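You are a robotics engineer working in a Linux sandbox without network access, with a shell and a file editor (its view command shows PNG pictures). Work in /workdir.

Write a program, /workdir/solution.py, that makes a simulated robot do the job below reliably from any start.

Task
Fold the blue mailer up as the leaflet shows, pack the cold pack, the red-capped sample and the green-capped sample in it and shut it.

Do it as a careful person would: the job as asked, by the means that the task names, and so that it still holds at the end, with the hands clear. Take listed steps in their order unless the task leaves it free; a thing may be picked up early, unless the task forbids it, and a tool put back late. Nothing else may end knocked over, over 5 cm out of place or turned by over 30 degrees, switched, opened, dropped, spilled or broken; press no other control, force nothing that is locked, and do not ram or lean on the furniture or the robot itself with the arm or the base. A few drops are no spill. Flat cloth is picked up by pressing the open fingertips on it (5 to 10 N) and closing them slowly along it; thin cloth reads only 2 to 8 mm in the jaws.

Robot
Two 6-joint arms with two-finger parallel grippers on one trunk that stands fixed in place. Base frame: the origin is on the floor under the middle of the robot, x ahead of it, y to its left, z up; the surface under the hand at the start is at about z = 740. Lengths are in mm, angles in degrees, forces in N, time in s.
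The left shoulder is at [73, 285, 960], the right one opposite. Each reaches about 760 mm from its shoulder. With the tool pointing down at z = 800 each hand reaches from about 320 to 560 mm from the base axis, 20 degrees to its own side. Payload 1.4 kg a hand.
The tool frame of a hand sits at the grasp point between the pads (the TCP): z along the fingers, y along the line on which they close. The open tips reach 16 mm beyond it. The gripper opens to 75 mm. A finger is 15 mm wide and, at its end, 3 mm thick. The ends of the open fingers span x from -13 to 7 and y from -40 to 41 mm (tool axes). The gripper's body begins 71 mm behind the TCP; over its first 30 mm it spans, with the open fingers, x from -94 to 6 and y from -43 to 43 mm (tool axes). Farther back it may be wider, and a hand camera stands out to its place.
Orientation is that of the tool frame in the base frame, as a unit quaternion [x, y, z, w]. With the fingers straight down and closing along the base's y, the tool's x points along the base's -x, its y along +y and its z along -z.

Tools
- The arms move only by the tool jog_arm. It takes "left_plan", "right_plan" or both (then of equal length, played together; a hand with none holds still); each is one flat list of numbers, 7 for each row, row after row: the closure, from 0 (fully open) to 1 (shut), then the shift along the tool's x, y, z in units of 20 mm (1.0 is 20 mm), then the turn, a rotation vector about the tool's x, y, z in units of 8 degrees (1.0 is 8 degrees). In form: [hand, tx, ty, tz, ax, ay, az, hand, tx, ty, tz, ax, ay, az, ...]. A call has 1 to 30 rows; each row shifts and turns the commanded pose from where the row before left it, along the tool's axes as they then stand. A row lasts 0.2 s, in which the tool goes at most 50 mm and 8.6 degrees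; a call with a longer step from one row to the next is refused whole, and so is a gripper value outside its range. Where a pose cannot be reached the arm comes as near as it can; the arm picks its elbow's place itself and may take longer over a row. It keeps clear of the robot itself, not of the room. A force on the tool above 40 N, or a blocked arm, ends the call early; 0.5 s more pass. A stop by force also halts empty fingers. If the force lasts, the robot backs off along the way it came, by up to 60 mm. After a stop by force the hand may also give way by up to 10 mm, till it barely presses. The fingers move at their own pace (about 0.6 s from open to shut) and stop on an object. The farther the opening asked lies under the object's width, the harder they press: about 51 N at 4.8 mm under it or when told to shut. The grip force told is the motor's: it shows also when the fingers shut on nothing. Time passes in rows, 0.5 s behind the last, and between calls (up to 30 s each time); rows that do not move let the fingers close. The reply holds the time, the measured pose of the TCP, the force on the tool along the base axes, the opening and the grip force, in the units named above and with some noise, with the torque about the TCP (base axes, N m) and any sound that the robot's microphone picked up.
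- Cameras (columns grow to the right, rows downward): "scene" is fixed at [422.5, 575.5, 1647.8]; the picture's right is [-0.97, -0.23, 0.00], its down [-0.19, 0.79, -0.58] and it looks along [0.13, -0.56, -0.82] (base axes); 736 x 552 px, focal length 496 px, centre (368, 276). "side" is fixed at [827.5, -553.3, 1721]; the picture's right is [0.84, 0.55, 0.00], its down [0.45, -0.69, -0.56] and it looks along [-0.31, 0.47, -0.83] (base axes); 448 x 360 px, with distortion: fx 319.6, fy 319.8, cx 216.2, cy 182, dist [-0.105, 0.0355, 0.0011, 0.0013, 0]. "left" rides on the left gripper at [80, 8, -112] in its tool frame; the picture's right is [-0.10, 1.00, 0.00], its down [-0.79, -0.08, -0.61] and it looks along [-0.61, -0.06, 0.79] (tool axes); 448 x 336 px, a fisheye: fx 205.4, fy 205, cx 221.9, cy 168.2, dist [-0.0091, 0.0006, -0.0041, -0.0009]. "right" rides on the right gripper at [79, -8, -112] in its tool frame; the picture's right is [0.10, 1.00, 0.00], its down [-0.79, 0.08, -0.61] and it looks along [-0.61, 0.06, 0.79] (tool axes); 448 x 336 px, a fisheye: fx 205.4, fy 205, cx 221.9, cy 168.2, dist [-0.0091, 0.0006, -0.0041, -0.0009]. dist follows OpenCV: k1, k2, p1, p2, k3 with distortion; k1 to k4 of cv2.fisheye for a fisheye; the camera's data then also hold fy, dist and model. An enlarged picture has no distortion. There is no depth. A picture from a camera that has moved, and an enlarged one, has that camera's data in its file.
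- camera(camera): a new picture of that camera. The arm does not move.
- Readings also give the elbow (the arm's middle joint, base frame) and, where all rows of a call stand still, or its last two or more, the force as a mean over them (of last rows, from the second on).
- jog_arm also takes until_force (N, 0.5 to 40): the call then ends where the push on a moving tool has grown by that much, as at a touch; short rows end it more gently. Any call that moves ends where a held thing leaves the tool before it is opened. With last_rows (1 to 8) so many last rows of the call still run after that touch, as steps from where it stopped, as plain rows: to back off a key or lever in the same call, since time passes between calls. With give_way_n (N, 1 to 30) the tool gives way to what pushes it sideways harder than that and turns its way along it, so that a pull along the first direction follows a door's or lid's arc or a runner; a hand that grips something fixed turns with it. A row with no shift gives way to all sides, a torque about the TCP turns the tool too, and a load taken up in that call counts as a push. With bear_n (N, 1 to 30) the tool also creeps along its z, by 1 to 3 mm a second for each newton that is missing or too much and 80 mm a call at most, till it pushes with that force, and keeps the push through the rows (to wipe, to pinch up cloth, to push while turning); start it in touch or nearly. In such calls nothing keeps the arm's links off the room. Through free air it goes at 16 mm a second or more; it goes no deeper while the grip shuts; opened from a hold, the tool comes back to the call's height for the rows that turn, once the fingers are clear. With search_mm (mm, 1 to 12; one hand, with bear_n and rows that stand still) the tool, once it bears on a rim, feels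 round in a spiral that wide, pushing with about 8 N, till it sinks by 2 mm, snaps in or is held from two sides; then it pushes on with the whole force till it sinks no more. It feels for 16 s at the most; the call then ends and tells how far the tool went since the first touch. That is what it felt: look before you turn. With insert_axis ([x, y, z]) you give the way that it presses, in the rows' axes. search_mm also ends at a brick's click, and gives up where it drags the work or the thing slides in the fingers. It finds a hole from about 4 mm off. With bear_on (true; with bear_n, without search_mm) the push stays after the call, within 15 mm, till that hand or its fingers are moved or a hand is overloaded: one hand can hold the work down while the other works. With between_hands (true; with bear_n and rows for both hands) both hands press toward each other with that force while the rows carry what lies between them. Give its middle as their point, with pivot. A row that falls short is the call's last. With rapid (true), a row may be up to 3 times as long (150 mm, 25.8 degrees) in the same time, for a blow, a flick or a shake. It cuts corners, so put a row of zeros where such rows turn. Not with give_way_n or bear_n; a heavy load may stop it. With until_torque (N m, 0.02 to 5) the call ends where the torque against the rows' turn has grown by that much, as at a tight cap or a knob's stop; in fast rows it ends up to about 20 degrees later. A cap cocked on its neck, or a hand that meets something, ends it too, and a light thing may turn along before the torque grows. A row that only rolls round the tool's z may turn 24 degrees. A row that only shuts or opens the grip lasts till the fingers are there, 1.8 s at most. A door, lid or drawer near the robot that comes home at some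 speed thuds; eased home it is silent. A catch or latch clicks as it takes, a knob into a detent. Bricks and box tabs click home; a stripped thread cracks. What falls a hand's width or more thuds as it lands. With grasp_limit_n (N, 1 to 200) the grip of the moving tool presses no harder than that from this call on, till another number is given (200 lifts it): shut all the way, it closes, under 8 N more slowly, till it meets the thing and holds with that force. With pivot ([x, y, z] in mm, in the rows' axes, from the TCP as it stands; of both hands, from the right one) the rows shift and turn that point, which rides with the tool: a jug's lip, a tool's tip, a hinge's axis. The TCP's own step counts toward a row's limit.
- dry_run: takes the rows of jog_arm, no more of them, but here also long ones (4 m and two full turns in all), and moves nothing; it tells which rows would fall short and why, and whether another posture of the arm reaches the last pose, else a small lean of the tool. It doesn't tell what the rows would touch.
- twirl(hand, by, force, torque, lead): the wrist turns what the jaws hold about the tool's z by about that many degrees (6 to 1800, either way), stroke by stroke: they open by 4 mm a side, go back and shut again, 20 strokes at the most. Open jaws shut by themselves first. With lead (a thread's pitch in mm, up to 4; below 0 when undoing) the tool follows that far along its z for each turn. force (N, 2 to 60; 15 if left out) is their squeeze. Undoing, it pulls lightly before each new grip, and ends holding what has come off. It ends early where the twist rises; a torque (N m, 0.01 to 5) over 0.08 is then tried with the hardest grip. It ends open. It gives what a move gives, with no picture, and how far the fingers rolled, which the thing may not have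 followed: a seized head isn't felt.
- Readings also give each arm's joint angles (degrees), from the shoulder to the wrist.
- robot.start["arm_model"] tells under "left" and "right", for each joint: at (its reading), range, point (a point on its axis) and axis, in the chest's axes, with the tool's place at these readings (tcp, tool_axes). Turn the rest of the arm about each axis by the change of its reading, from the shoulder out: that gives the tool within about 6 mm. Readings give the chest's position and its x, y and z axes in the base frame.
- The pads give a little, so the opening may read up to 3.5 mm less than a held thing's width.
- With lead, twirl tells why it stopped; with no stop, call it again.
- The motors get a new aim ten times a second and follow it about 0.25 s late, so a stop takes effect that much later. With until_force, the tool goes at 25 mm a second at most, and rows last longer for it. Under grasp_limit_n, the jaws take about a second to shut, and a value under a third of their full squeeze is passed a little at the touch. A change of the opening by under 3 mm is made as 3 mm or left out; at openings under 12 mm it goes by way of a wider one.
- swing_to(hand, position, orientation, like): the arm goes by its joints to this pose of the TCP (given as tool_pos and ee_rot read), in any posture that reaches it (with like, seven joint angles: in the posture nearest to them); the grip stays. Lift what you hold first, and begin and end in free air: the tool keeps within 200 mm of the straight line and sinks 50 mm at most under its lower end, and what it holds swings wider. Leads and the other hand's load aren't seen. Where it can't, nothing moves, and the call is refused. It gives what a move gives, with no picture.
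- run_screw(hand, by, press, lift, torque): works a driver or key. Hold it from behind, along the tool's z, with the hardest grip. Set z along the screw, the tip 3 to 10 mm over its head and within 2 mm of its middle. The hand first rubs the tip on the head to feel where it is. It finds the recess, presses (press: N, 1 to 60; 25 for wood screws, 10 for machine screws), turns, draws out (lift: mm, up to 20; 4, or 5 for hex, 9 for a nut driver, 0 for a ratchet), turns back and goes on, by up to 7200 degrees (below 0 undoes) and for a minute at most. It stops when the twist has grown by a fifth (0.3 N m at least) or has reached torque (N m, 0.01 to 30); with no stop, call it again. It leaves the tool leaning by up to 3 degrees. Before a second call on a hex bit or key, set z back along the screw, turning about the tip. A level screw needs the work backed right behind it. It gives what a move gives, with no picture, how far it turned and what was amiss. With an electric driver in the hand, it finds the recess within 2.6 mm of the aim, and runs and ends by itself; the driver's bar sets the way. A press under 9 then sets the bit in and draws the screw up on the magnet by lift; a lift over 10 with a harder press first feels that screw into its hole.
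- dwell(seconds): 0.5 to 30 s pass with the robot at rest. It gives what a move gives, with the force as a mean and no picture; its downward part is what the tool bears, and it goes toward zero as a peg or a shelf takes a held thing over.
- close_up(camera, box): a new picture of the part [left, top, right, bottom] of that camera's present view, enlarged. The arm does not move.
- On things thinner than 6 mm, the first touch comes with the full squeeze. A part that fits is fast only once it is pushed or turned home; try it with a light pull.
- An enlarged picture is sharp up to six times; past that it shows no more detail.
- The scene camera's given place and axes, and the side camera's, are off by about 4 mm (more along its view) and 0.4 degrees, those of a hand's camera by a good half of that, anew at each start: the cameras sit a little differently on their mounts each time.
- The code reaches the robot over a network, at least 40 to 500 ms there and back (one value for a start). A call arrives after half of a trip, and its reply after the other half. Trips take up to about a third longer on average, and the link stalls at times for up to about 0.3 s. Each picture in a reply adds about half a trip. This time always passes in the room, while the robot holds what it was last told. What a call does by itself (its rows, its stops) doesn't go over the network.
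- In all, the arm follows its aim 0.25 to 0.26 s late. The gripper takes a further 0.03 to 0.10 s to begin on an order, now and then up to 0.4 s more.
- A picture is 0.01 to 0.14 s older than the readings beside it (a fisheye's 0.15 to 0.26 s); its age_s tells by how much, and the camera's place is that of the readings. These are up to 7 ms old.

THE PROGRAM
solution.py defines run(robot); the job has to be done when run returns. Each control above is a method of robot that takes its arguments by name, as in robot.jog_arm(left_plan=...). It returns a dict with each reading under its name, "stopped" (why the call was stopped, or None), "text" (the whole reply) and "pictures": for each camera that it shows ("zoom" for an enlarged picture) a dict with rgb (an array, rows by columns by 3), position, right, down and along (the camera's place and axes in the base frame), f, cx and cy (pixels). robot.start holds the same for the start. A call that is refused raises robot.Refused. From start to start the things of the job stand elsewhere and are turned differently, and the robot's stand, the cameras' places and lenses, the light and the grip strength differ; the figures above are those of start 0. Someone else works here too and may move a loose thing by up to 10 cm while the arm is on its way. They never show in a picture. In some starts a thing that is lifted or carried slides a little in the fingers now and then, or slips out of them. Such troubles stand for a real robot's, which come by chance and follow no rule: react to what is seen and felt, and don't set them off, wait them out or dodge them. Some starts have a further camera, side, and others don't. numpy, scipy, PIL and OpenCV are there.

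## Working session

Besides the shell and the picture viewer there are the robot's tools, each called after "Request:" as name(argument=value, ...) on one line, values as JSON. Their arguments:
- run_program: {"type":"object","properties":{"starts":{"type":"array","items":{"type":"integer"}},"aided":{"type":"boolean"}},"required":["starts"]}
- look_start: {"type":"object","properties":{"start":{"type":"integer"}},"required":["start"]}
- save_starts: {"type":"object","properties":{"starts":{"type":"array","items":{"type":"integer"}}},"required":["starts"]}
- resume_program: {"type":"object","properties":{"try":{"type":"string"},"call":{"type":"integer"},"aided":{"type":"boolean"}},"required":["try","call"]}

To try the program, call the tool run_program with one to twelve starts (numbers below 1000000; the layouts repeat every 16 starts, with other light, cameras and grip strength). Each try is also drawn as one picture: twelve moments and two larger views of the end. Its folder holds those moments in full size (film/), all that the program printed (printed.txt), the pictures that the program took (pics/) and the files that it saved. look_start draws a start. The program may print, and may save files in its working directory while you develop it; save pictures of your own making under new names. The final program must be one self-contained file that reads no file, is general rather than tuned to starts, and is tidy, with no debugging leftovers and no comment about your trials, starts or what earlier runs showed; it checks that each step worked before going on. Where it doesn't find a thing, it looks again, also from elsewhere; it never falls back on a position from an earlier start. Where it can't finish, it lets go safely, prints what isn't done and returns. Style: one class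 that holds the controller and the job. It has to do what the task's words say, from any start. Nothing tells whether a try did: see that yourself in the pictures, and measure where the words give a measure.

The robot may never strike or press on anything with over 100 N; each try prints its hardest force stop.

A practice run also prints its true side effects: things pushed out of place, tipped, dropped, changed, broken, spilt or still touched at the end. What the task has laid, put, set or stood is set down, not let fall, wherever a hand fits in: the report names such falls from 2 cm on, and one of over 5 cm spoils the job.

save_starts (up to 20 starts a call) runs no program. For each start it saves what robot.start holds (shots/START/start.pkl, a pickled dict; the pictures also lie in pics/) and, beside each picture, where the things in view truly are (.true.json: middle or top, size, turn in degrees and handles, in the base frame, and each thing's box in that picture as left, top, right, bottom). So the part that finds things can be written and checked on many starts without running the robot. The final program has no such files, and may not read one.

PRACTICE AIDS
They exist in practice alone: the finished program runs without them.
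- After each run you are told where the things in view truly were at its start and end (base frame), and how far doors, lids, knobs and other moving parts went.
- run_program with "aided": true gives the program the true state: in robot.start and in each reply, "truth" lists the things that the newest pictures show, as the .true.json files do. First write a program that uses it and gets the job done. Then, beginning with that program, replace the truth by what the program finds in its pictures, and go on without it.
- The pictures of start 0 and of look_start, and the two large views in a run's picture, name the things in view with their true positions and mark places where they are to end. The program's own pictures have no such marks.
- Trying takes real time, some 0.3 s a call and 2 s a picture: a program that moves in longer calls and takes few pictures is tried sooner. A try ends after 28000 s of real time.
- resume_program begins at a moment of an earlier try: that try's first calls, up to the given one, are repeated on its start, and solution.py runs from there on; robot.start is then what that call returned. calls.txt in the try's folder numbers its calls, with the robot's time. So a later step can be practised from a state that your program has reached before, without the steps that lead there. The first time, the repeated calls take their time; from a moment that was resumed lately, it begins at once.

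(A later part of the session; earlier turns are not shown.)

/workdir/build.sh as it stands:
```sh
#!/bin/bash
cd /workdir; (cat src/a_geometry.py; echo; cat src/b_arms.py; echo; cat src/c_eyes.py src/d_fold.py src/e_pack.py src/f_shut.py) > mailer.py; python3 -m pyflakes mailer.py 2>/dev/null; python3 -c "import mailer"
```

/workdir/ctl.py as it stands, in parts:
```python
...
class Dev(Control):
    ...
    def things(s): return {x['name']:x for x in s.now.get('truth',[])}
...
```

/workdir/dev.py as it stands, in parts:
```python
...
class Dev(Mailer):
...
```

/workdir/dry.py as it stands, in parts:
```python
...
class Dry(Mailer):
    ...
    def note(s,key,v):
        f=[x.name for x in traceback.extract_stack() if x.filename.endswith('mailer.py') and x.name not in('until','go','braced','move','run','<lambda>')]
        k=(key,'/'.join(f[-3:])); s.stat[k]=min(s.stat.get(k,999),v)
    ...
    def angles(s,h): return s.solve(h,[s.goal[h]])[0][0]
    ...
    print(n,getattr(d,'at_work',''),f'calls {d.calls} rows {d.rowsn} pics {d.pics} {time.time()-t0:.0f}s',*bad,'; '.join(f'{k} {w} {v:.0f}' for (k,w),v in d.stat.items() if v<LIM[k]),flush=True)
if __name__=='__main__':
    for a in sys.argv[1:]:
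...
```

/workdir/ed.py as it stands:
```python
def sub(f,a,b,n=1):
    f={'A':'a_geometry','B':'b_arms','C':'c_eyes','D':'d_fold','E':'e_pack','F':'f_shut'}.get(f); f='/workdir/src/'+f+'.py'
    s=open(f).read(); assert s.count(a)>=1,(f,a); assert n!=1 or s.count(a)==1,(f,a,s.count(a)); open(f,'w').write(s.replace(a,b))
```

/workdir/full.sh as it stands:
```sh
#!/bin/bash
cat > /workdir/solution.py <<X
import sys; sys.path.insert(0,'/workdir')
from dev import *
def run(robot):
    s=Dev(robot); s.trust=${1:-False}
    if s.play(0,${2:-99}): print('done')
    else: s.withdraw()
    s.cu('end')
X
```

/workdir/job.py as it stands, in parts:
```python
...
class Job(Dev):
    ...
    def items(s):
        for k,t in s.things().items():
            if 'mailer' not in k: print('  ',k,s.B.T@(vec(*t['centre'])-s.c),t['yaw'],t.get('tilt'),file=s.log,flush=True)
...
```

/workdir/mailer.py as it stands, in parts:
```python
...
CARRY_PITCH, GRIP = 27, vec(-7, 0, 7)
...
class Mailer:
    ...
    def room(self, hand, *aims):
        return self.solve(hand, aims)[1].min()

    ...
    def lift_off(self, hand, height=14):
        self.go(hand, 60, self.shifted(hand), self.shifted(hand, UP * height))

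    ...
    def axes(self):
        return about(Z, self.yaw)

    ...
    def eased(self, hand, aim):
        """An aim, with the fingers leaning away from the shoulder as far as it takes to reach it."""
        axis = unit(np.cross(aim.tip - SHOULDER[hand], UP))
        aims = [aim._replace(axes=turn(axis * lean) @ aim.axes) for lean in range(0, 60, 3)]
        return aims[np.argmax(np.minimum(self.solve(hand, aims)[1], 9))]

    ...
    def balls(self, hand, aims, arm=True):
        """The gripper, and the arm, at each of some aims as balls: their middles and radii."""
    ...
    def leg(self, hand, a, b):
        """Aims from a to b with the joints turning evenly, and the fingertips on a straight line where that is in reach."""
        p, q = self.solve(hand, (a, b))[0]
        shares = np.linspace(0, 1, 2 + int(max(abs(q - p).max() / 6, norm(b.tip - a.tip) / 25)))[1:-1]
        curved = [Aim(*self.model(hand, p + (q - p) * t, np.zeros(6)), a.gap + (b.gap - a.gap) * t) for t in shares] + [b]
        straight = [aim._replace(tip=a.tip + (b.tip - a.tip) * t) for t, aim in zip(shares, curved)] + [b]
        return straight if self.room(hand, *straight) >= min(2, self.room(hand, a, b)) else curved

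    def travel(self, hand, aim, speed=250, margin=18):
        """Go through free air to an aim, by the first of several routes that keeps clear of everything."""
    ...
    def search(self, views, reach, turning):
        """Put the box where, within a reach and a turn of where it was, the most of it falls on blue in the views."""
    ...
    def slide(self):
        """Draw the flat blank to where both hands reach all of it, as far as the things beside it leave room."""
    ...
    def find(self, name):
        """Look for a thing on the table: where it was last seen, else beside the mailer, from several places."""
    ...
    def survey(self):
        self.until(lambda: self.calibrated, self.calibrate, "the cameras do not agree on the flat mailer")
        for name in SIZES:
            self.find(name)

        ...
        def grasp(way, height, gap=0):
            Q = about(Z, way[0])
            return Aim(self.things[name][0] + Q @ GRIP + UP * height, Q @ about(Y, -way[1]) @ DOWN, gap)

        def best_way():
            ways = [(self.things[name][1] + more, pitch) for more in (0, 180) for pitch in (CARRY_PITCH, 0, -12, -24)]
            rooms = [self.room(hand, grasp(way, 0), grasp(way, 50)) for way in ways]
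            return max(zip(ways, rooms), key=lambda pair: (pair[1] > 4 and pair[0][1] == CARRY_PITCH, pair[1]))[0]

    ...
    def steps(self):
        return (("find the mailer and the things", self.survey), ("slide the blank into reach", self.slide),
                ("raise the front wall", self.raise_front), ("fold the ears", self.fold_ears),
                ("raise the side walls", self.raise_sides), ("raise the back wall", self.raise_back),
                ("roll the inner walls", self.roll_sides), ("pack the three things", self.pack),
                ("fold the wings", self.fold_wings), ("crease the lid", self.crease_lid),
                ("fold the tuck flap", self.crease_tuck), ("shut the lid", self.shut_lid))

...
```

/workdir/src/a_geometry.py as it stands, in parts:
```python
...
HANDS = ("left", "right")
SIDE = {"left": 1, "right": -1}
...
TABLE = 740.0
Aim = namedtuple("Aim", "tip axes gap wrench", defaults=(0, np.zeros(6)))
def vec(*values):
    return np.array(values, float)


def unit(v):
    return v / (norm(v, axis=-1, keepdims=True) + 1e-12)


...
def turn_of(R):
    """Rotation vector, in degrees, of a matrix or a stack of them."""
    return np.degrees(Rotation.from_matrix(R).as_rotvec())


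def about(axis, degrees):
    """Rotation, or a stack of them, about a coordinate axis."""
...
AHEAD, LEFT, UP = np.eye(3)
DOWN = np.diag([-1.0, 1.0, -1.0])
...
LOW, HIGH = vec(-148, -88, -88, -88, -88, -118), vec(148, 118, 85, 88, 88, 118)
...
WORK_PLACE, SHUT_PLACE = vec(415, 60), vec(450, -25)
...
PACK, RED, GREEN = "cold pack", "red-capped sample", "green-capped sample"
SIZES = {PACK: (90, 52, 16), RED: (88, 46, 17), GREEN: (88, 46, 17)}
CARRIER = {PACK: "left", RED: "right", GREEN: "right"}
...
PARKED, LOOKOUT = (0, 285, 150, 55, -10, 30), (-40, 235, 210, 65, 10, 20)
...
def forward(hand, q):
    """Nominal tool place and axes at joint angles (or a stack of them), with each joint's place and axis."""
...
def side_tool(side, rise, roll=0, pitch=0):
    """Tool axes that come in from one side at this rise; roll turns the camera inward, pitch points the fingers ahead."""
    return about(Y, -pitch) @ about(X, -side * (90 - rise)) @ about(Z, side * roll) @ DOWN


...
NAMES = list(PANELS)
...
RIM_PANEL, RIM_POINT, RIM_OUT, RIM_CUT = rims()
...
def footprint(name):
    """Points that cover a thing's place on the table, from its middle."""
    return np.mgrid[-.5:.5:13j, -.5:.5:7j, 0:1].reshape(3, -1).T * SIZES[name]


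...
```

```bash
cd /workdir; cat > dry2.py <<'E'
"Monte Carlo layouts: dry2.py FIRST COUNT [pack]"
from dry import *
class D2(Dry):
    def __init__(s,seed):
        super().__init__(seed%16); r=s.r=np.random.default_rng(seed); old=s.centre
        s.centre,s.yaw=vec(r.uniform(328,446),r.uniform(-145,110),TABLE),r.uniform(-8,8)
        while 1:
            s.things={k:(s.centre+vec(r.uniform(*a),r.uniform(*b),0),r.uniform(-180,180)) for k,a,b in((PACK,(-25,45),(365,485)),(RED,(-70,10),(-410,-310)),(GREEN,(45,125),(-405,-285)))}
            if s.free(): break
        for h in HANDS: s.goal[h]=s.goal[h]._replace(tip=s.goal[h].tip+(0,(s.centre-old)[1]*.5,0)); s.wanted[h]=s.angles(h); s.command[h]=forward(h,s.wanted[h])[:2]
        s.true=dict(s.things); s.held=None; s.picks=0; s.desc=f"box {s.centre[:2].round()} {s.yaw:.0f}"
    def pts(s,t,k): return t[k][0]+footprint(k)@about(Z,t[k][1]).T
    def free(s,t=None):
        t=t or s.things; blank=s.centre+RIM_POINT@s.axes.T
        return cKDTree(s.pts(t,RED)).query(s.pts(t,GREEN))[0].min()>25 and all(cKDTree(blank).query(s.pts(t,k))[0].min()>15 for k in t)
    def match(s,v,name,*a):
        if len(a)>2: return super().match(v,name,*a)
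        s.looks=getattr(s,'looks',0)+1
        return (1,*s.true[name]) if abs(s.true[name][0]-a[0]).max()<=a[1] else (0,a[0],0)
    def pack(s):
        if s.r.random()<.5:
            k=list(SIZES)[s.r.integers(3)]
            for _ in range(50):
                t={**s.true,k:(s.true[k][0]+about(Z,s.r.uniform(0,360))@AHEAD*s.r.uniform(55,100),s.true[k][1])}
                if cKDTree(s.pts(t,RED)).query(s.pts(t,GREEN))[0].min()>25 and t[k][0][0]>265: s.true=t; s.desc+=' moved '+k[:3]; break
        super().pack()
    def pick(s,name):
        s.name=name; s.picks+=1; s.last=f"{name[:3]} {s.true[name][0][:2].round()} {s.true[name][1]:.0f}"; super().pick(name)
    def go(s,h,speed,*a,grip=None):
        super().go(h,speed,*a,grip=grip); g=s.goal[h]
        if grip==20 and hasattr(s,'name'): s.held=g.axes
        if hasattr(s,'name') and not s.packed.get(GREEN) and s.name!=PACK and h=='right' and GREEN not in s.packed and s.name==RED:
            B,R_=s.balls(h,a,False); P=s.pts(s.true,GREEN)+UP*17; s.note('neighbour',(cKDTree(np.r_[P,P-8*UP]).query(B)[0]-R_).min())
    def let_go(s,h,*a):
        if s.held is not None and hasattr(s,'name') and not s.load:
            d=turn_of(s.goal[h].axes@s.held.T)[2]; s.true[s.name]=(s.true[s.name][0],s.true[s.name][1]+d); s.held=None
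        super().let_go(h,*a)
    def put(s,*a): s.held=None; super().put(*a)
LIM=dict(room=1,hands=12,cmd=12,beam=2,route=5,holder=2,neighbour=2)
def one(seed,only):
    d=D2(seed); bad=[]
    for k,(name,step) in enumerate(d.steps()):
        if only and k not in(0,1,7):
            if k==2: d.folds.update({n:90 for n in NAMES[1:] if n not in('lid','tuck') and n[0]!='wing'}); d.goal={h:d.eased(h,Aim(d.centre+vec(*PARKED[:3])*(1,SIDE[h],1),side_tool(SIDE[h],*PARKED[3:]),30)) for h in HANDS}; [d.wanted.__setitem__(h,d.angles(h)) for h in HANDS]; d.command={h:forward(h,d.wanted[h])[:2] for h in HANDS}
            continue
        try: step()
        except RuntimeError as e: bad.append(f'FAIL {name}: {e} {[x.name for x in traceback.extract_tb(e.__traceback__)][-4:-1]} {getattr(d,"last","")}'); break
    return f"{seed} {d.desc} work {getattr(d,'at_work',[0])[0]} picks {d.picks} "+' '.join(bad)+'; '.join(f' LOW {k} {w} {v:.0f}' for (k,w),v in d.stat.items() if v<LIM[k])
if __name__=='__main__':
    from multiprocessing import Pool
    a,n=int(sys.argv[1]),int(sys.argv[2])
    for l in Pool(2).imap(partial(one,only=len(sys.argv)>3),range(a,a+n)): print(l,flush=True)
E
export OMP_NUM_THREADS=1 OPENBLAS_NUM_THREADS=1; time timeout 560 python3 dry2.py 0 300 pack > /tmp/mc_pack.txt; wc -l /tmp/mc_pack.txt; grep -c FAIL /tmp/mc_pack.txt; grep FAIL /tmp/mc_pack.txt | cut -c1-230 | head -30; grep -o "LOW [a-z]* [^ ]*" /tmp/mc_pack.txt | sort | uniq -c
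```

```text
300 /tmp/mc_pack.txt
4
176 box [ 435. -107.] 7 moved gre work [417. -57.] picks 3 FAIL pack the three things: the right hand cannot reach [ 636. -487.  777.] ['go', 'go', 'move'] gre [ 632. -492.] 52 LOW room stow/pick/travel -151
216 box [437.  41.] -2 moved gre work [412.  61.] picks 3 FAIL pack the three things: the right hand cannot reach [ 647. -321.  777.] ['go', 'go', 'move'] gre [ 646. -314.] -84 LOW room stow/pick/travel -199
276 box [ 425. -130.] -3 moved gre work [414. -70.] picks 3 FAIL pack the three things: the right hand cannot reach [ 626. -477.  777.] ['go', 'go', 'move'] gre [ 626. -470.] 87 LOW room stow/pick/travel -160
289 box [ 427. -120.] -3 moved red work [416. -60.] picks 3 FAIL pack the three things: the right hand cannot reach [ 539. -508.  750.] ['go', 'go', 'move'] gre [ 539. -515.] 63 LOW room pack/stow/pick -32
      1 LOW room pack/stow/pick
      3 LOW room stow/pick/travel
real	6m6.942s
user	11m59.841s
sys	0m2.455s
```

```bash
cd /workdir; python3 - <<'E'
from ed import sub
sub('E','''    def pick(self, name):''','''    def draw_in(self, name):
        """Press shut fingertips on a thing that lies beyond grasping, and draw it toward the middle of the arm's reach."""
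        hand, (centre, yaw) = CARRIER[name], self.things[name]
        way = unit(vec(400, 340 * SIDE[hand], TABLE) - centre)
        top, pull = centre + UP * (SIZES[name][2] + 3), np.r_[2.5 * way - 6 * UP, 0, 0, 0]
        axes = self.eased(hand, Aim(top, DOWN)).axes
        self.travel(hand, Aim(top + 20 * UP, axes))
        self.go(hand, 40, Aim(top, axes), Aim(top, axes, 0, pull), Aim(top + 80 * way, axes, 0, pull))
        self.lift_off(hand, 30)
        self.things[name] = centre + 80 * way, yaw

    def pick(self, name):''')
sub('E','''        way, gap = best_way(), min(75, width + 20)
''','''        way, gap = best_way(), min(75, width + 20)
        if self.room(hand, grasp(way, 0), grasp(way, 36)) < 2:
            return self.draw_in(name)
''')
sub('E','does not get into the box", 5)','does not get into the box", 7)')
E
./build.sh; python3 - <<'E'
s=open('/workdir/dry2.py').read()
s=s.replace("    def put(s,*a)","    def draw_in(s,name): super().draw_in(name); s.true[name]=s.things[name]; s.desc+=' DRAWN'\n    def put(s,*a)")
open('/workdir/dry2.py','w').write(s)
E
export OMP_NUM_THREADS=1 OPENBLAS_NUM_THREADS=1; for n in 176 216 276 289; do python3 dry2.py $n 1 pack; done; grep "saved s7" runs/101_start212/log.txt; cat > solution.py <<'X'
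import sys; sys.path.insert(0,'/workdir')
from dev import *
def run(robot):
    s=Dev(robot,'/workdir/runs/101_start212/s7.pkl'); s.trust=False
    for name in (GREEN,PACK):
        s.find(name); s.draw_in(name); s.find(name)
X
```

```text
176 box [ 435. -107.] 7 moved gre DRAWN work [417. -57.] picks 4 
216 box [437.  41.] -2 moved gre DRAWN work [412.  61.] picks 4 
276 box [ 425. -130.] -3 moved gre DRAWN work [414. -70.] picks 4 
289 box [ 427. -120.] -3 moved red work [416. -60.] picks 3 FAIL pack the three things: the right hand cannot reach [ 539. -508.  750.] ['go', 'go', 'move'] gre [ 539. -515.] 63 LOW room pack/stow/pick -32
727 saved s7 326
```

```bash
cd /workdir; python3 - <<'E' 2>&1 | tail -12
from dry2 import *
d=D2(289); d.survey(); d.slide(); d.folds.update({n:90 for n in NAMES[1:] if n not in('lid','tuck') and n[0]!='wing'}); d.goal={h:d.eased(h,Aim(d.centre+vec(*PARKED[:3])*(1,SIDE[h],1),side_tool(SIDE[h],*PARKED[3:]),30)) for h in HANDS}; [d.wanted.__setitem__(h,d.angles(h)) for h in HANDS]; d.command={h:forward(h,d.wanted[h])[:2] for h in HANDS}
d.pack()
E
```

```text
  File "/workdir/dry.py", line 50, in go
    super().go(h,speed,*a,grip=grip)
    ~~~~~~~~~~^^^^^^^^^^^^^^^^^^^^^^
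  File "/workdir/mailer.py", line 462, in go
    self.move(speed, {hand: aims}, grip)
    ~~~~~~~~~^^^^^^^^^^^^^^^^^^^^^^^^^^^
  File "/workdir/dry.py", line 34, in move
    plans={h:s.rows(h,a) for h,a in steps.items()}; n=len(next(iter(plans.values()))); s.calls+=-(-n//30); s.rowsn+=n
             ~~~~~~^^^^^
  File "/workdir/mailer.py", line 420, in rows
    raise RuntimeError(f"the {hand} hand cannot reach {aims[room.argmin()].tip.round()}")
RuntimeError: the right hand cannot reach [ 539. -508.  750.]
```

Request:
resume_program(try="101_start212", call=326, aided=true)

```text
start 212: the program ran to its end; ended at 756 s after 14 calls; force stops 2, the hardest at 40 N; side effects: none; picture: runs/102_start212/film.png
truly, at the start (base frame, mm): blue mailer middle [438.0, 98.0, 741.0], turned -90.0 degrees; cold pack middle [470.0, 573.0, 748.0], turned 3.0 degrees; blue mailer inside top [442.0, 98.0, 743.0], turned -90.0 degrees; red-capped sample middle [392.0, -252.0, 748.0], turned -91.0 degrees; green-capped sample middle [559.0, -270.0, 748.0], turned -56.0 degrees; blue mailer left front ear middle [341.0, 221.0, 741.0], turned to -0.0 degrees (shut 90.0, open 0.0); blue mailer right front ear middle [341.0, -24.0, 741.0], turned to -0.0 degrees (shut 90.0, open 0.0); blue mailer front wall middle [340.0, 99.0, 741.0], turned to 0.0 degrees (shut 90.0, open 0.0); blue mailer left outer wall middle [438.0, 233.0, 741.0], turned to 0.0 degrees (shut 90.0, open 0.0); blue mailer right wall top middle [438.0, -76.0, 741.0], turned to 0.0 degrees (shut 90.0, open 0.0); blue mailer right inner wall middle [438.0, -116.0, 741.0], turned to 0.0 degrees (shut 90.0, open 0.0); blue mailer right outer wall middle [438.0, -37.0, 741.0], turned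 to 0.0 degrees (shut 90.0, open 0.0); blue mailer left wall top middle [438.0, 273.0, 741.0], turned to 0.0 degrees (shut 90.0, open 0.0); blue mailer left inner wall middle [438.0, 313.0, 741.0], turned to 0.0 degrees (shut 90.0, open 0.0); blue mailer left back ear middle [535.0, 221.0, 741.0], turned to 0.0 degrees (shut 90.0, open 0.0); blue mailer back wall middle [536.0, 98.0, 741.0], turned to -0.0 degrees (shut 90.0, open 0.0)
truly, at the end (base frame, mm): blue mailer middle [420.0, 77.0, 741.0], turned -90.0 degrees; cold pack middle [440.0, 493.0, 748.0], turned 3.0 degrees; blue mailer inside top [424.0, 77.0, 743.0], turned -90.0 degrees; red-capped sample middle [392.0, -252.0, 748.0], turned -91.0 degrees; green-capped sample middle [478.0, -301.0, 748.0], turned -56.0 degrees; blue mailer right lid wing middle [482.0, -38.0, 875.0], turned to 0.8 degrees (shut 90.0, open 0.0); blue mailer right wall top middle [420.0, -18.0, 815.0], turned to 90.3 degrees (shut 90.0, open 0.0); blue mailer left lid wing middle [484.0, 191.0, 875.0], turned to 0.1 degrees (shut 90.0, open 0.0); blue mailer right back ear middle [454.0, -18.0, 777.0], turned to 89.5 degrees (shut 90.0, open 0.0); blue mailer right outer wall middle [420.0, -21.0, 778.0], turned to 89.6 degrees (shut 90.0, open 0.0); blue mailer right inner wall middle [420.0, -14.0, 779.0], turned to 89.1 degrees (shut 90.0, open 0.0); blue mailer right front ear middle [385.0, -18.0, 777.0], turned to 89.5 degrees (shut 90.0, open 0.0); blue mailer left wall top middle [421.0, 172.0, 814.0], turned to 91.4 degrees (shut 90.0, open 0.0); blue mailer left outer wall middle [421.0, 176.0, 778.0], turned to 89.6 degrees (shut 90.0, open 0.0); blue mailer left back ear middle [455.0, 172.0, 777.0], turned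 to 89.5 degrees (shut 90.0, open 0.0); blue mailer left inner wall middle [421.0, 169.0, 778.0], turned to 88.0 degrees (shut 90.0, open 0.0)
truly, parts that move: blue mailer left front ear turns from 90 (shut) to 0 (open) degrees: -0 at the start, -26.7 to 154.5 on the way, 89.5 at the end; blue mailer right front ear turns from 90 (shut) to 0 (open) degrees: -0 at the start, -24.3 to 160.1 on the way, 89.5 at the end; blue mailer front wall turns from 90 (shut) to 0 (open) degrees: 0 at the start, 0 to 145.4 on the way, 89.3 at the end; blue mailer left outer wall turns from 90 (shut) to 0 (open) degrees: 0 at the start, 0 to 90.4 on the way, 89.6 at the end; blue mailer right wall top turns from 90 (shut) to 0 (open) degrees: 0 at the start, 0 to 99.3 on the way, 90.3 at the end; blue mailer right inner wall turns from 90 (shut) to 0 (open) degrees: 0 at the start, -2.3 to 111.2 on the way, 89.1 at the end; blue mailer right outer wall turns from 90 (shut) to 0 (open) degrees: 0 at the start, 0 to 90.3 on the way, 89.6 at the end; blue mailer left wall top turns from 90 (shut) to 0 (open) degrees: 0 at the start, -0.5 to 99.4 on the way, 91.4 at the end
```

```bash
cd /workdir; python3 - <<'E'
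from ed import sub
sub('E','''        if self.room(hand, grasp(way, 0), grasp(way, 36)) < 2:
            return self.draw_in(name)
''','''        across = max((90, 270), key=lambda heading: self.room(hand, grasp((heading, way[1]), 0), grasp((heading, CARRY_PITCH), 0)))
        ways = [way] if way[1] == CARRY_PITCH else [way, (across, way[1]), (across, CARRY_PITCH)]
        if self.room(hand, *(grasp(way, height) for way in ways for height in (0, 36))) < 2:
            return self.draw_in(name)
''')
sub('E','''            across = max((90, 270), key=lambda heading: self.room(hand, grasp((heading, way[1]), 0), grasp((heading, CARRY_PITCH), 0)))
            self.go(hand, 60, grasp(way, 3), *self.leg(hand, grasp(way, 3), grasp((across, way[1]), 3)), grasp((across, way[1]), 0))
''','''            self.go(hand, 60, grasp(way, 3), *self.leg(hand, grasp(way, 3), grasp(ways[1], 3)), grasp(ways[1], 0))
''')
E
./build.sh; cp mailer.py solution.py; export OMP_NUM_THREADS=1 OPENBLAS_NUM_THREADS=1; python3 dry2.py 289 1 pack; time timeout 560 python3 dry2.py 1000 200 > /tmp/mc.txt; wc -l /tmp/mc.txt; grep -c FAIL /tmp/mc.txt; grep FAIL /tmp/mc.txt | cut -c1-230 | head -30; grep -o "LOW [a-z]* [^ ]*" /tmp/mc.txt | sort | uniq -c; grep DRAWN /tmp/mc.txt | cut -c1-100
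```

```text
289 box [ 427. -120.] -3 moved red DRAWN work [416. -60.] picks 4 
89 /tmp/mc.txt
1
1005 box [338.  92.] -3 work [338.  92.] picks 0 FAIL raise the front wall: the left hand cannot reach [262. 232. 761.] ['go', 'go', 'move']  LOW beam raise_front/start_front/hold -1;  LOW room start_front/pry/travel -30
      1 LOW beam raise_front/start_front/hold
      4 LOW beam roll_sides/roll/latch
     88 LOW holder inspect/park/travel
     88 LOW holder nudge/push_front/travel
     88 LOW holder raise_sides/nudge/hold
     88 LOW holder raise_sides/nudge/push_front
      1 LOW room start_front/pry/travel
real	9m20.015s
user	0m0.491s
sys	0m0.094s
```

```bash
cd /workdir; grep -o "LOW holder [^;]*" /tmp/mc.txt | sort | uniq -c | sort -rn | head -8; grep "LOW beam" /tmp/mc.txt | cut -c1-60; grep -o "LOW beam [^;]*" /tmp/mc.txt; python3 - <<'E'
import re
for l in open('/tmp/mc.txt'):
    m=re.search(r'box \[([^\]]*)\].*work \[([^\]]*)\]',l); b=list(map(float,m[1].split())); w=list(map(float,m[2].split()))
    if w[0]<385 or abs(abs(w[1])-60)>20: print(l.split()[0],b,w)
from dry2 import *
d=D2(1005); print(d.yaw,{k:((c-d.centre)[:2],round(y)) for k,(c,y) in d.things.items()})
E
cmp mailer.py solution.py
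```

```text
     88 LOW holder raise_sides/nudge/push_front -0
     88 LOW holder raise_sides/nudge/hold -0
     88 LOW holder nudge/push_front/travel -0
     88 LOW holder inspect/park/travel -0
1004 box [ 328. -112.] -6 moved red work [394. -62.] picks 3
1005 box [338.  92.] -3 work [338.  92.] picks 0 FAIL raise 
1022 box [328.  89.] 1 work [394.  69.] picks 3  LOW holder 
1044 box [329.  74.] -7 moved col work [395.  64.] picks 3  
1047 box [393. -37.] -3 work [393. -37.] picks 3  LOW holder
LOW beam roll_sides/roll/latch -1
LOW beam raise_front/start_front/hold -1
LOW beam roll_sides/roll/latch -1
LOW beam roll_sides/roll/latch 0
LOW beam roll_sides/roll/latch -2
1001 [400.0, -141.0] [417.0, -81.0]
1005 [338.0, 92.0] [338.0, 92.0]
1031 [410.0, 97.0] [410.0, 97.0]
1047 [393.0, -37.0] [393.0, -37.0]
1052 [361.0, -22.0] [413.0, -32.0]
1064 [358.0, -35.0] [417.0, -35.0]
1069 [445.0, 90.0] [413.0, 90.0]
1085 [429.0, -28.0] [429.0, -28.0]
-3.403455546115673 {'cold pack': (array([ 19.7, 465.2]), 172), 'red-capped sample': (array([ -57. , -360.3]), 78), 'green-capped sample': (array([  72.2, -291.6]), -119)}
```

```bash
cd /workdir; export OMP_NUM_THREADS=1 OPENBLAS_NUM_THREADS=1; f(){ python3 dry.py "$@" | sed 's/calls.*[0-9]s//; s/holder [^;]*;\?//g; s/array//; s/raise_//g' | cut -c1-330; }; (f "(6,(360,60,0))" "(6,(375,60,0))" "(6,(385,120,0))" "(6,(410,130,0))" "(6,(385,10,0))" > /tmp/g1 &  f "(6,(360,-60,0))" "(6,(375,-60,0))" "(6,(385,-120,0))" "(6,(410,-130,0))" "(6,(385,-10,0))" > /tmp/g2; wait); cat /tmp/g1 /tmp/g2
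```

```text
6 (([360.,  60.]), 0)  FAIL raise the front wall: the left hand cannot reach [276. 195. 761.] ['front', 'until', 'start_front', 'pry', 'travel', 'go', 'go', 'move'] room start_front/pry/travel -23
6 (([375.,  60.]), 0)  room front/start_front 5; room front/start_front/pinch 5;  room front/flatten_ear 7; room fold_front_ear/push/travel 5; room fold_ears/fold_front_ear/push 9;         hands roll_sides/roll 19; cmd roll_sides/roll 12; hands roll_sides/roll/latch 23; cmd roll_sides/roll/latch 22; beam roll_sides/roll/latch -1
6 (([385., 120.]), 0)  room front/start_front 4; room front/start_front/pinch 5;         hands sides/nudge/push_front 22;  cmd sides/nudge/push_front 23; cmd roll_sides/roll 21; beam roll_sides/roll/latch -13; room roll_sides/let_go 6; route stow/in_box/travel 13; hands fold_wings 19; cmd fold_wings 16; room crease_lid 9; room c
6 (([410., 130.]), 0)  room front/start_front 8; room front/start_front/pinch 8;    hands sides/nudge/push_front 20;  cmd sides/nudge/push_front 23; route stow/in_box/travel 13; hands fold_wings 19; cmd fold_wings 16; room crease_lid 9; room crease_lid/leave_wing 7; room crease_lid/leave_wing/let_go 6
6 (([385.,  10.]), 0)  room front/start_front 4; beam front/start_front 8; room front/start_front/pinch 4; beam front/start_front/pinch 8;          hands roll_sides/roll 19; cmd roll_sides/roll 14; hands roll_sides/roll/latch 23; cmd roll_sides/roll/latch 23; beam roll_sides/roll/latch -4; room roll_sides/let_go 6; hands roll_si
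6 (([360., -60.]), 0)  FAIL raise the front wall: the right hand cannot reach [ 276. -195.  761.] ['front', 'until', 'start_front', 'pry', 'travel', 'go', 'go', 'move'] room start_front/pry/travel -23
6 (([375., -60.]), 0)  room front/start_front 5; room front/start_front/pinch 5;  room front/flatten_ear 7; room fold_front_ear/push/travel 5; room fold_ears/fold_front_ear/push 9;         hands roll_sides/roll 19; cmd roll_sides/roll 12; hands roll_sides/roll/latch 23; cmd roll_sides/roll/latch 22; beam roll_sides/roll/latch -1
6 (([ 385., -120.]), 0)  room front/start_front 4; room front/start_front/pinch 5;         hands sides/nudge/push_front 22;  cmd sides/nudge/push_front 23; cmd roll_sides/roll 21; beam roll_sides/roll/latch -13; room roll_sides/let_go 6; route stow/in_box/travel 13; hands fold_wings 19; cmd fold_wings 16; room crease_lid 9; room
6 (([ 410., -130.]), 0)  room front/start_front 8; room front/start_front/pinch 8;         hands sides/nudge/push_front 20;  cmd sides/nudge/push_front 23; route stow/in_box/travel 13; hands fold_wings 19; cmd fold_wings 16; room crease_lid 9; room crease_lid/leave_wing 7; room crease_lid/leave_wing/let_go 6
6 (([385., -10.]), 0)  room front/start_front 4; beam front/start_front 8; room front/start_front/pinch 4; beam front/start_front/pinch 8;          hands roll_sides/roll 19; cmd roll_sides/roll 14; hands roll_sides/roll/latch 23; cmd roll_sides/roll/latch 23; beam roll_sides/roll/latch -4; room roll_sides/let_go 6; hands roll_si
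```

```bash
cd /workdir; python3 - <<'E'
from ed import sub
sub('D','return norm(abs(place[:2]) - WORK_PLACE) + 20 * squeeze','return norm((abs(place[:2]) - WORK_PLACE) * (4, 1)) + 20 * squeeze')
E
./build.sh; export OMP_NUM_THREADS=1 OPENBLAS_NUM_THREADS=1; cat > dry3.py <<'E'
from dry2 import *
def sl(seed):
    d=D2(seed) if seed>=16 else Dry(seed); c0,y0=d.centre,d.yaw
    try: d.survey(); d.slide()
    except RuntimeError as e: return seed,c0[:2],str(e),-99,0
    T=np.concatenate([c+footprint(k)@about(Z,y).T for k,(c,y) in d.things.items()]); blank=RIM_POINT[RIM_CUT]
    g=min(cKDTree(T).query(d.centre*t+c0*(1-t)+blank@about(Z,d.yaw*t+y0*(1-t)).T)[0].min() for t in np.linspace(0,1,9))
    return seed,c0[:2],d.centre[:2],d.centre[0],g
if __name__=='__main__':
    from multiprocessing import Pool
    R=Pool(2).map(sl,[*range(16),*range(1000,1300)])
    print([tuple(r[2].round().astype(int).tolist()) for r in R[:16]])
    for key in (3,4):
        for r in sorted(R,key=itemgetter(key))[:5]: print(r)
    print(np.percentile([abs(r[2][1]) for r in R if r[3]>0],[0,1,5,95,99,100]))
E
time python3 dry3.py
```

```text
[(417, -75), (403, 76), (401, -49), (416, -59), (413, 69), (412, -52), (416, 61), (417, 53), (413, 57), (418, 54), (415, 61), (413, 56), (415, -59), (418, -60), (416, 61), (403, 50)]
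(1022, array([328.1,  89.2]), array([394.1,  89.2]), np.float64(394.0621441600693), np.float64(32.07459014205293))
(1004, array([ 328.1, -111.8]), array([394.1, -81.8]), np.float64(394.1038934234044), np.float64(48.83212429634512))
(1249, array([328.3, -66.9]), array([394.3, -66.9]), np.float64(394.2967828460953), np.float64(39.298717090119965))
(1294, array([328.4,   7.6]), array([394.4,  37.6]), np.float64(394.39703291606924), np.float64(45.41608344062621))
(1259, array([328.6,  56.7]), array([394.6,  86.7]), np.float64(394.5698793820959), np.float64(18.445235436867804))
(1005, array([337.7,  92.3]), array([403.7, 142.3]), np.float64(403.70186242201146), np.float64(10.085651619833765))
(1054, array([331.1,  60.4]), array([397.1,  60.4]), np.float64(397.11108787271615), np.float64(11.998899342266855))
(1123, array([372.9, -68. ]), array([417.9, -58. ]), np.float64(417.91645177333385), np.float64(12.800766064817081))
(1047, array([393.3, -36.6]), array([410.3, -36.6]), np.float64(410.2968568122026), np.float64(13.642834525836317))
(1037, array([366. , -66.2]), array([418. , -66.2]), np.float64(418.0353438921228), np.float64(13.984306087946944))
[ 13.1  28.6  38.8  81.2  91.8 142.3]
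real	0m59.065s
user	1m53.463s
sys	0m0.688s
```

```bash
cd /workdir; python3 - <<'E'
from ed import sub
sub('D','return norm((abs(place[:2]) - WORK_PLACE) * (4, 1)) + 20 * squeeze','return abs(abs(place[:2]) - WORK_PLACE) @ (3, 1) + 20 * squeeze')
E
./build.sh; export OMP_NUM_THREADS=1 OPENBLAS_NUM_THREADS=1; python3 dry3.py; python3 dry2.py 1005 1 | sed 's/LOW holder [^;]*;\?//g'; ./full.sh
```

```text
[(417, -75), (403, 66), (401, -59), (416, -59), (413, 69), (412, -62), (416, 61), (417, 63), (413, 57), (418, 54), (415, 61), (413, 56), (415, -59), (418, -60), (416, 61), (403, 60)]
(1022, array([328.1,  89.2]), array([394.1,  69.2]), np.float64(394.0621441600693), np.float64(16.662037155608974))
(1004, array([ 328.1, -111.8]), array([394.1, -61.8]), np.float64(394.1038934234044), np.float64(58.10483946386597))
(1249, array([328.3, -66.9]), array([394.3, -56.9]), np.float64(394.2967828460953), np.float64(46.18030808699518))
(1294, array([328.4,   7.6]), array([394.4,  57.6]), np.float64(394.39703291606924), np.float64(57.58049850556217))
(1259, array([328.6,  56.7]), array([394.6,  86.7]), np.float64(394.5698793820959), np.float64(18.445235436867804))
(1005, array([337.7,  92.3]), array([403.7, 142.3]), np.float64(403.70186242201146), np.float64(10.085651619833765))
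(1054, array([331.1,  60.4]), array([397.1,  60.4]), np.float64(397.11108787271615), np.float64(11.998899342266855))
(1123, array([372.9, -68. ]), array([417.9, -58. ]), np.float64(417.91645177333385), np.float64(12.800766064817081))
(1037, array([366. , -66.2]), array([418. , -66.2]), np.float64(418.0353438921228), np.float64(13.984306087946944))
(1160, array([346.7, -17.1]), array([412.7, -37.1]), np.float64(412.6645719825204), np.float64(13.989118344547936))
[ 23.   30.4  43.   80.5  91.8 142.3]
1005 box [338.  92.] -3 work [404. 142.] picks 3        
```

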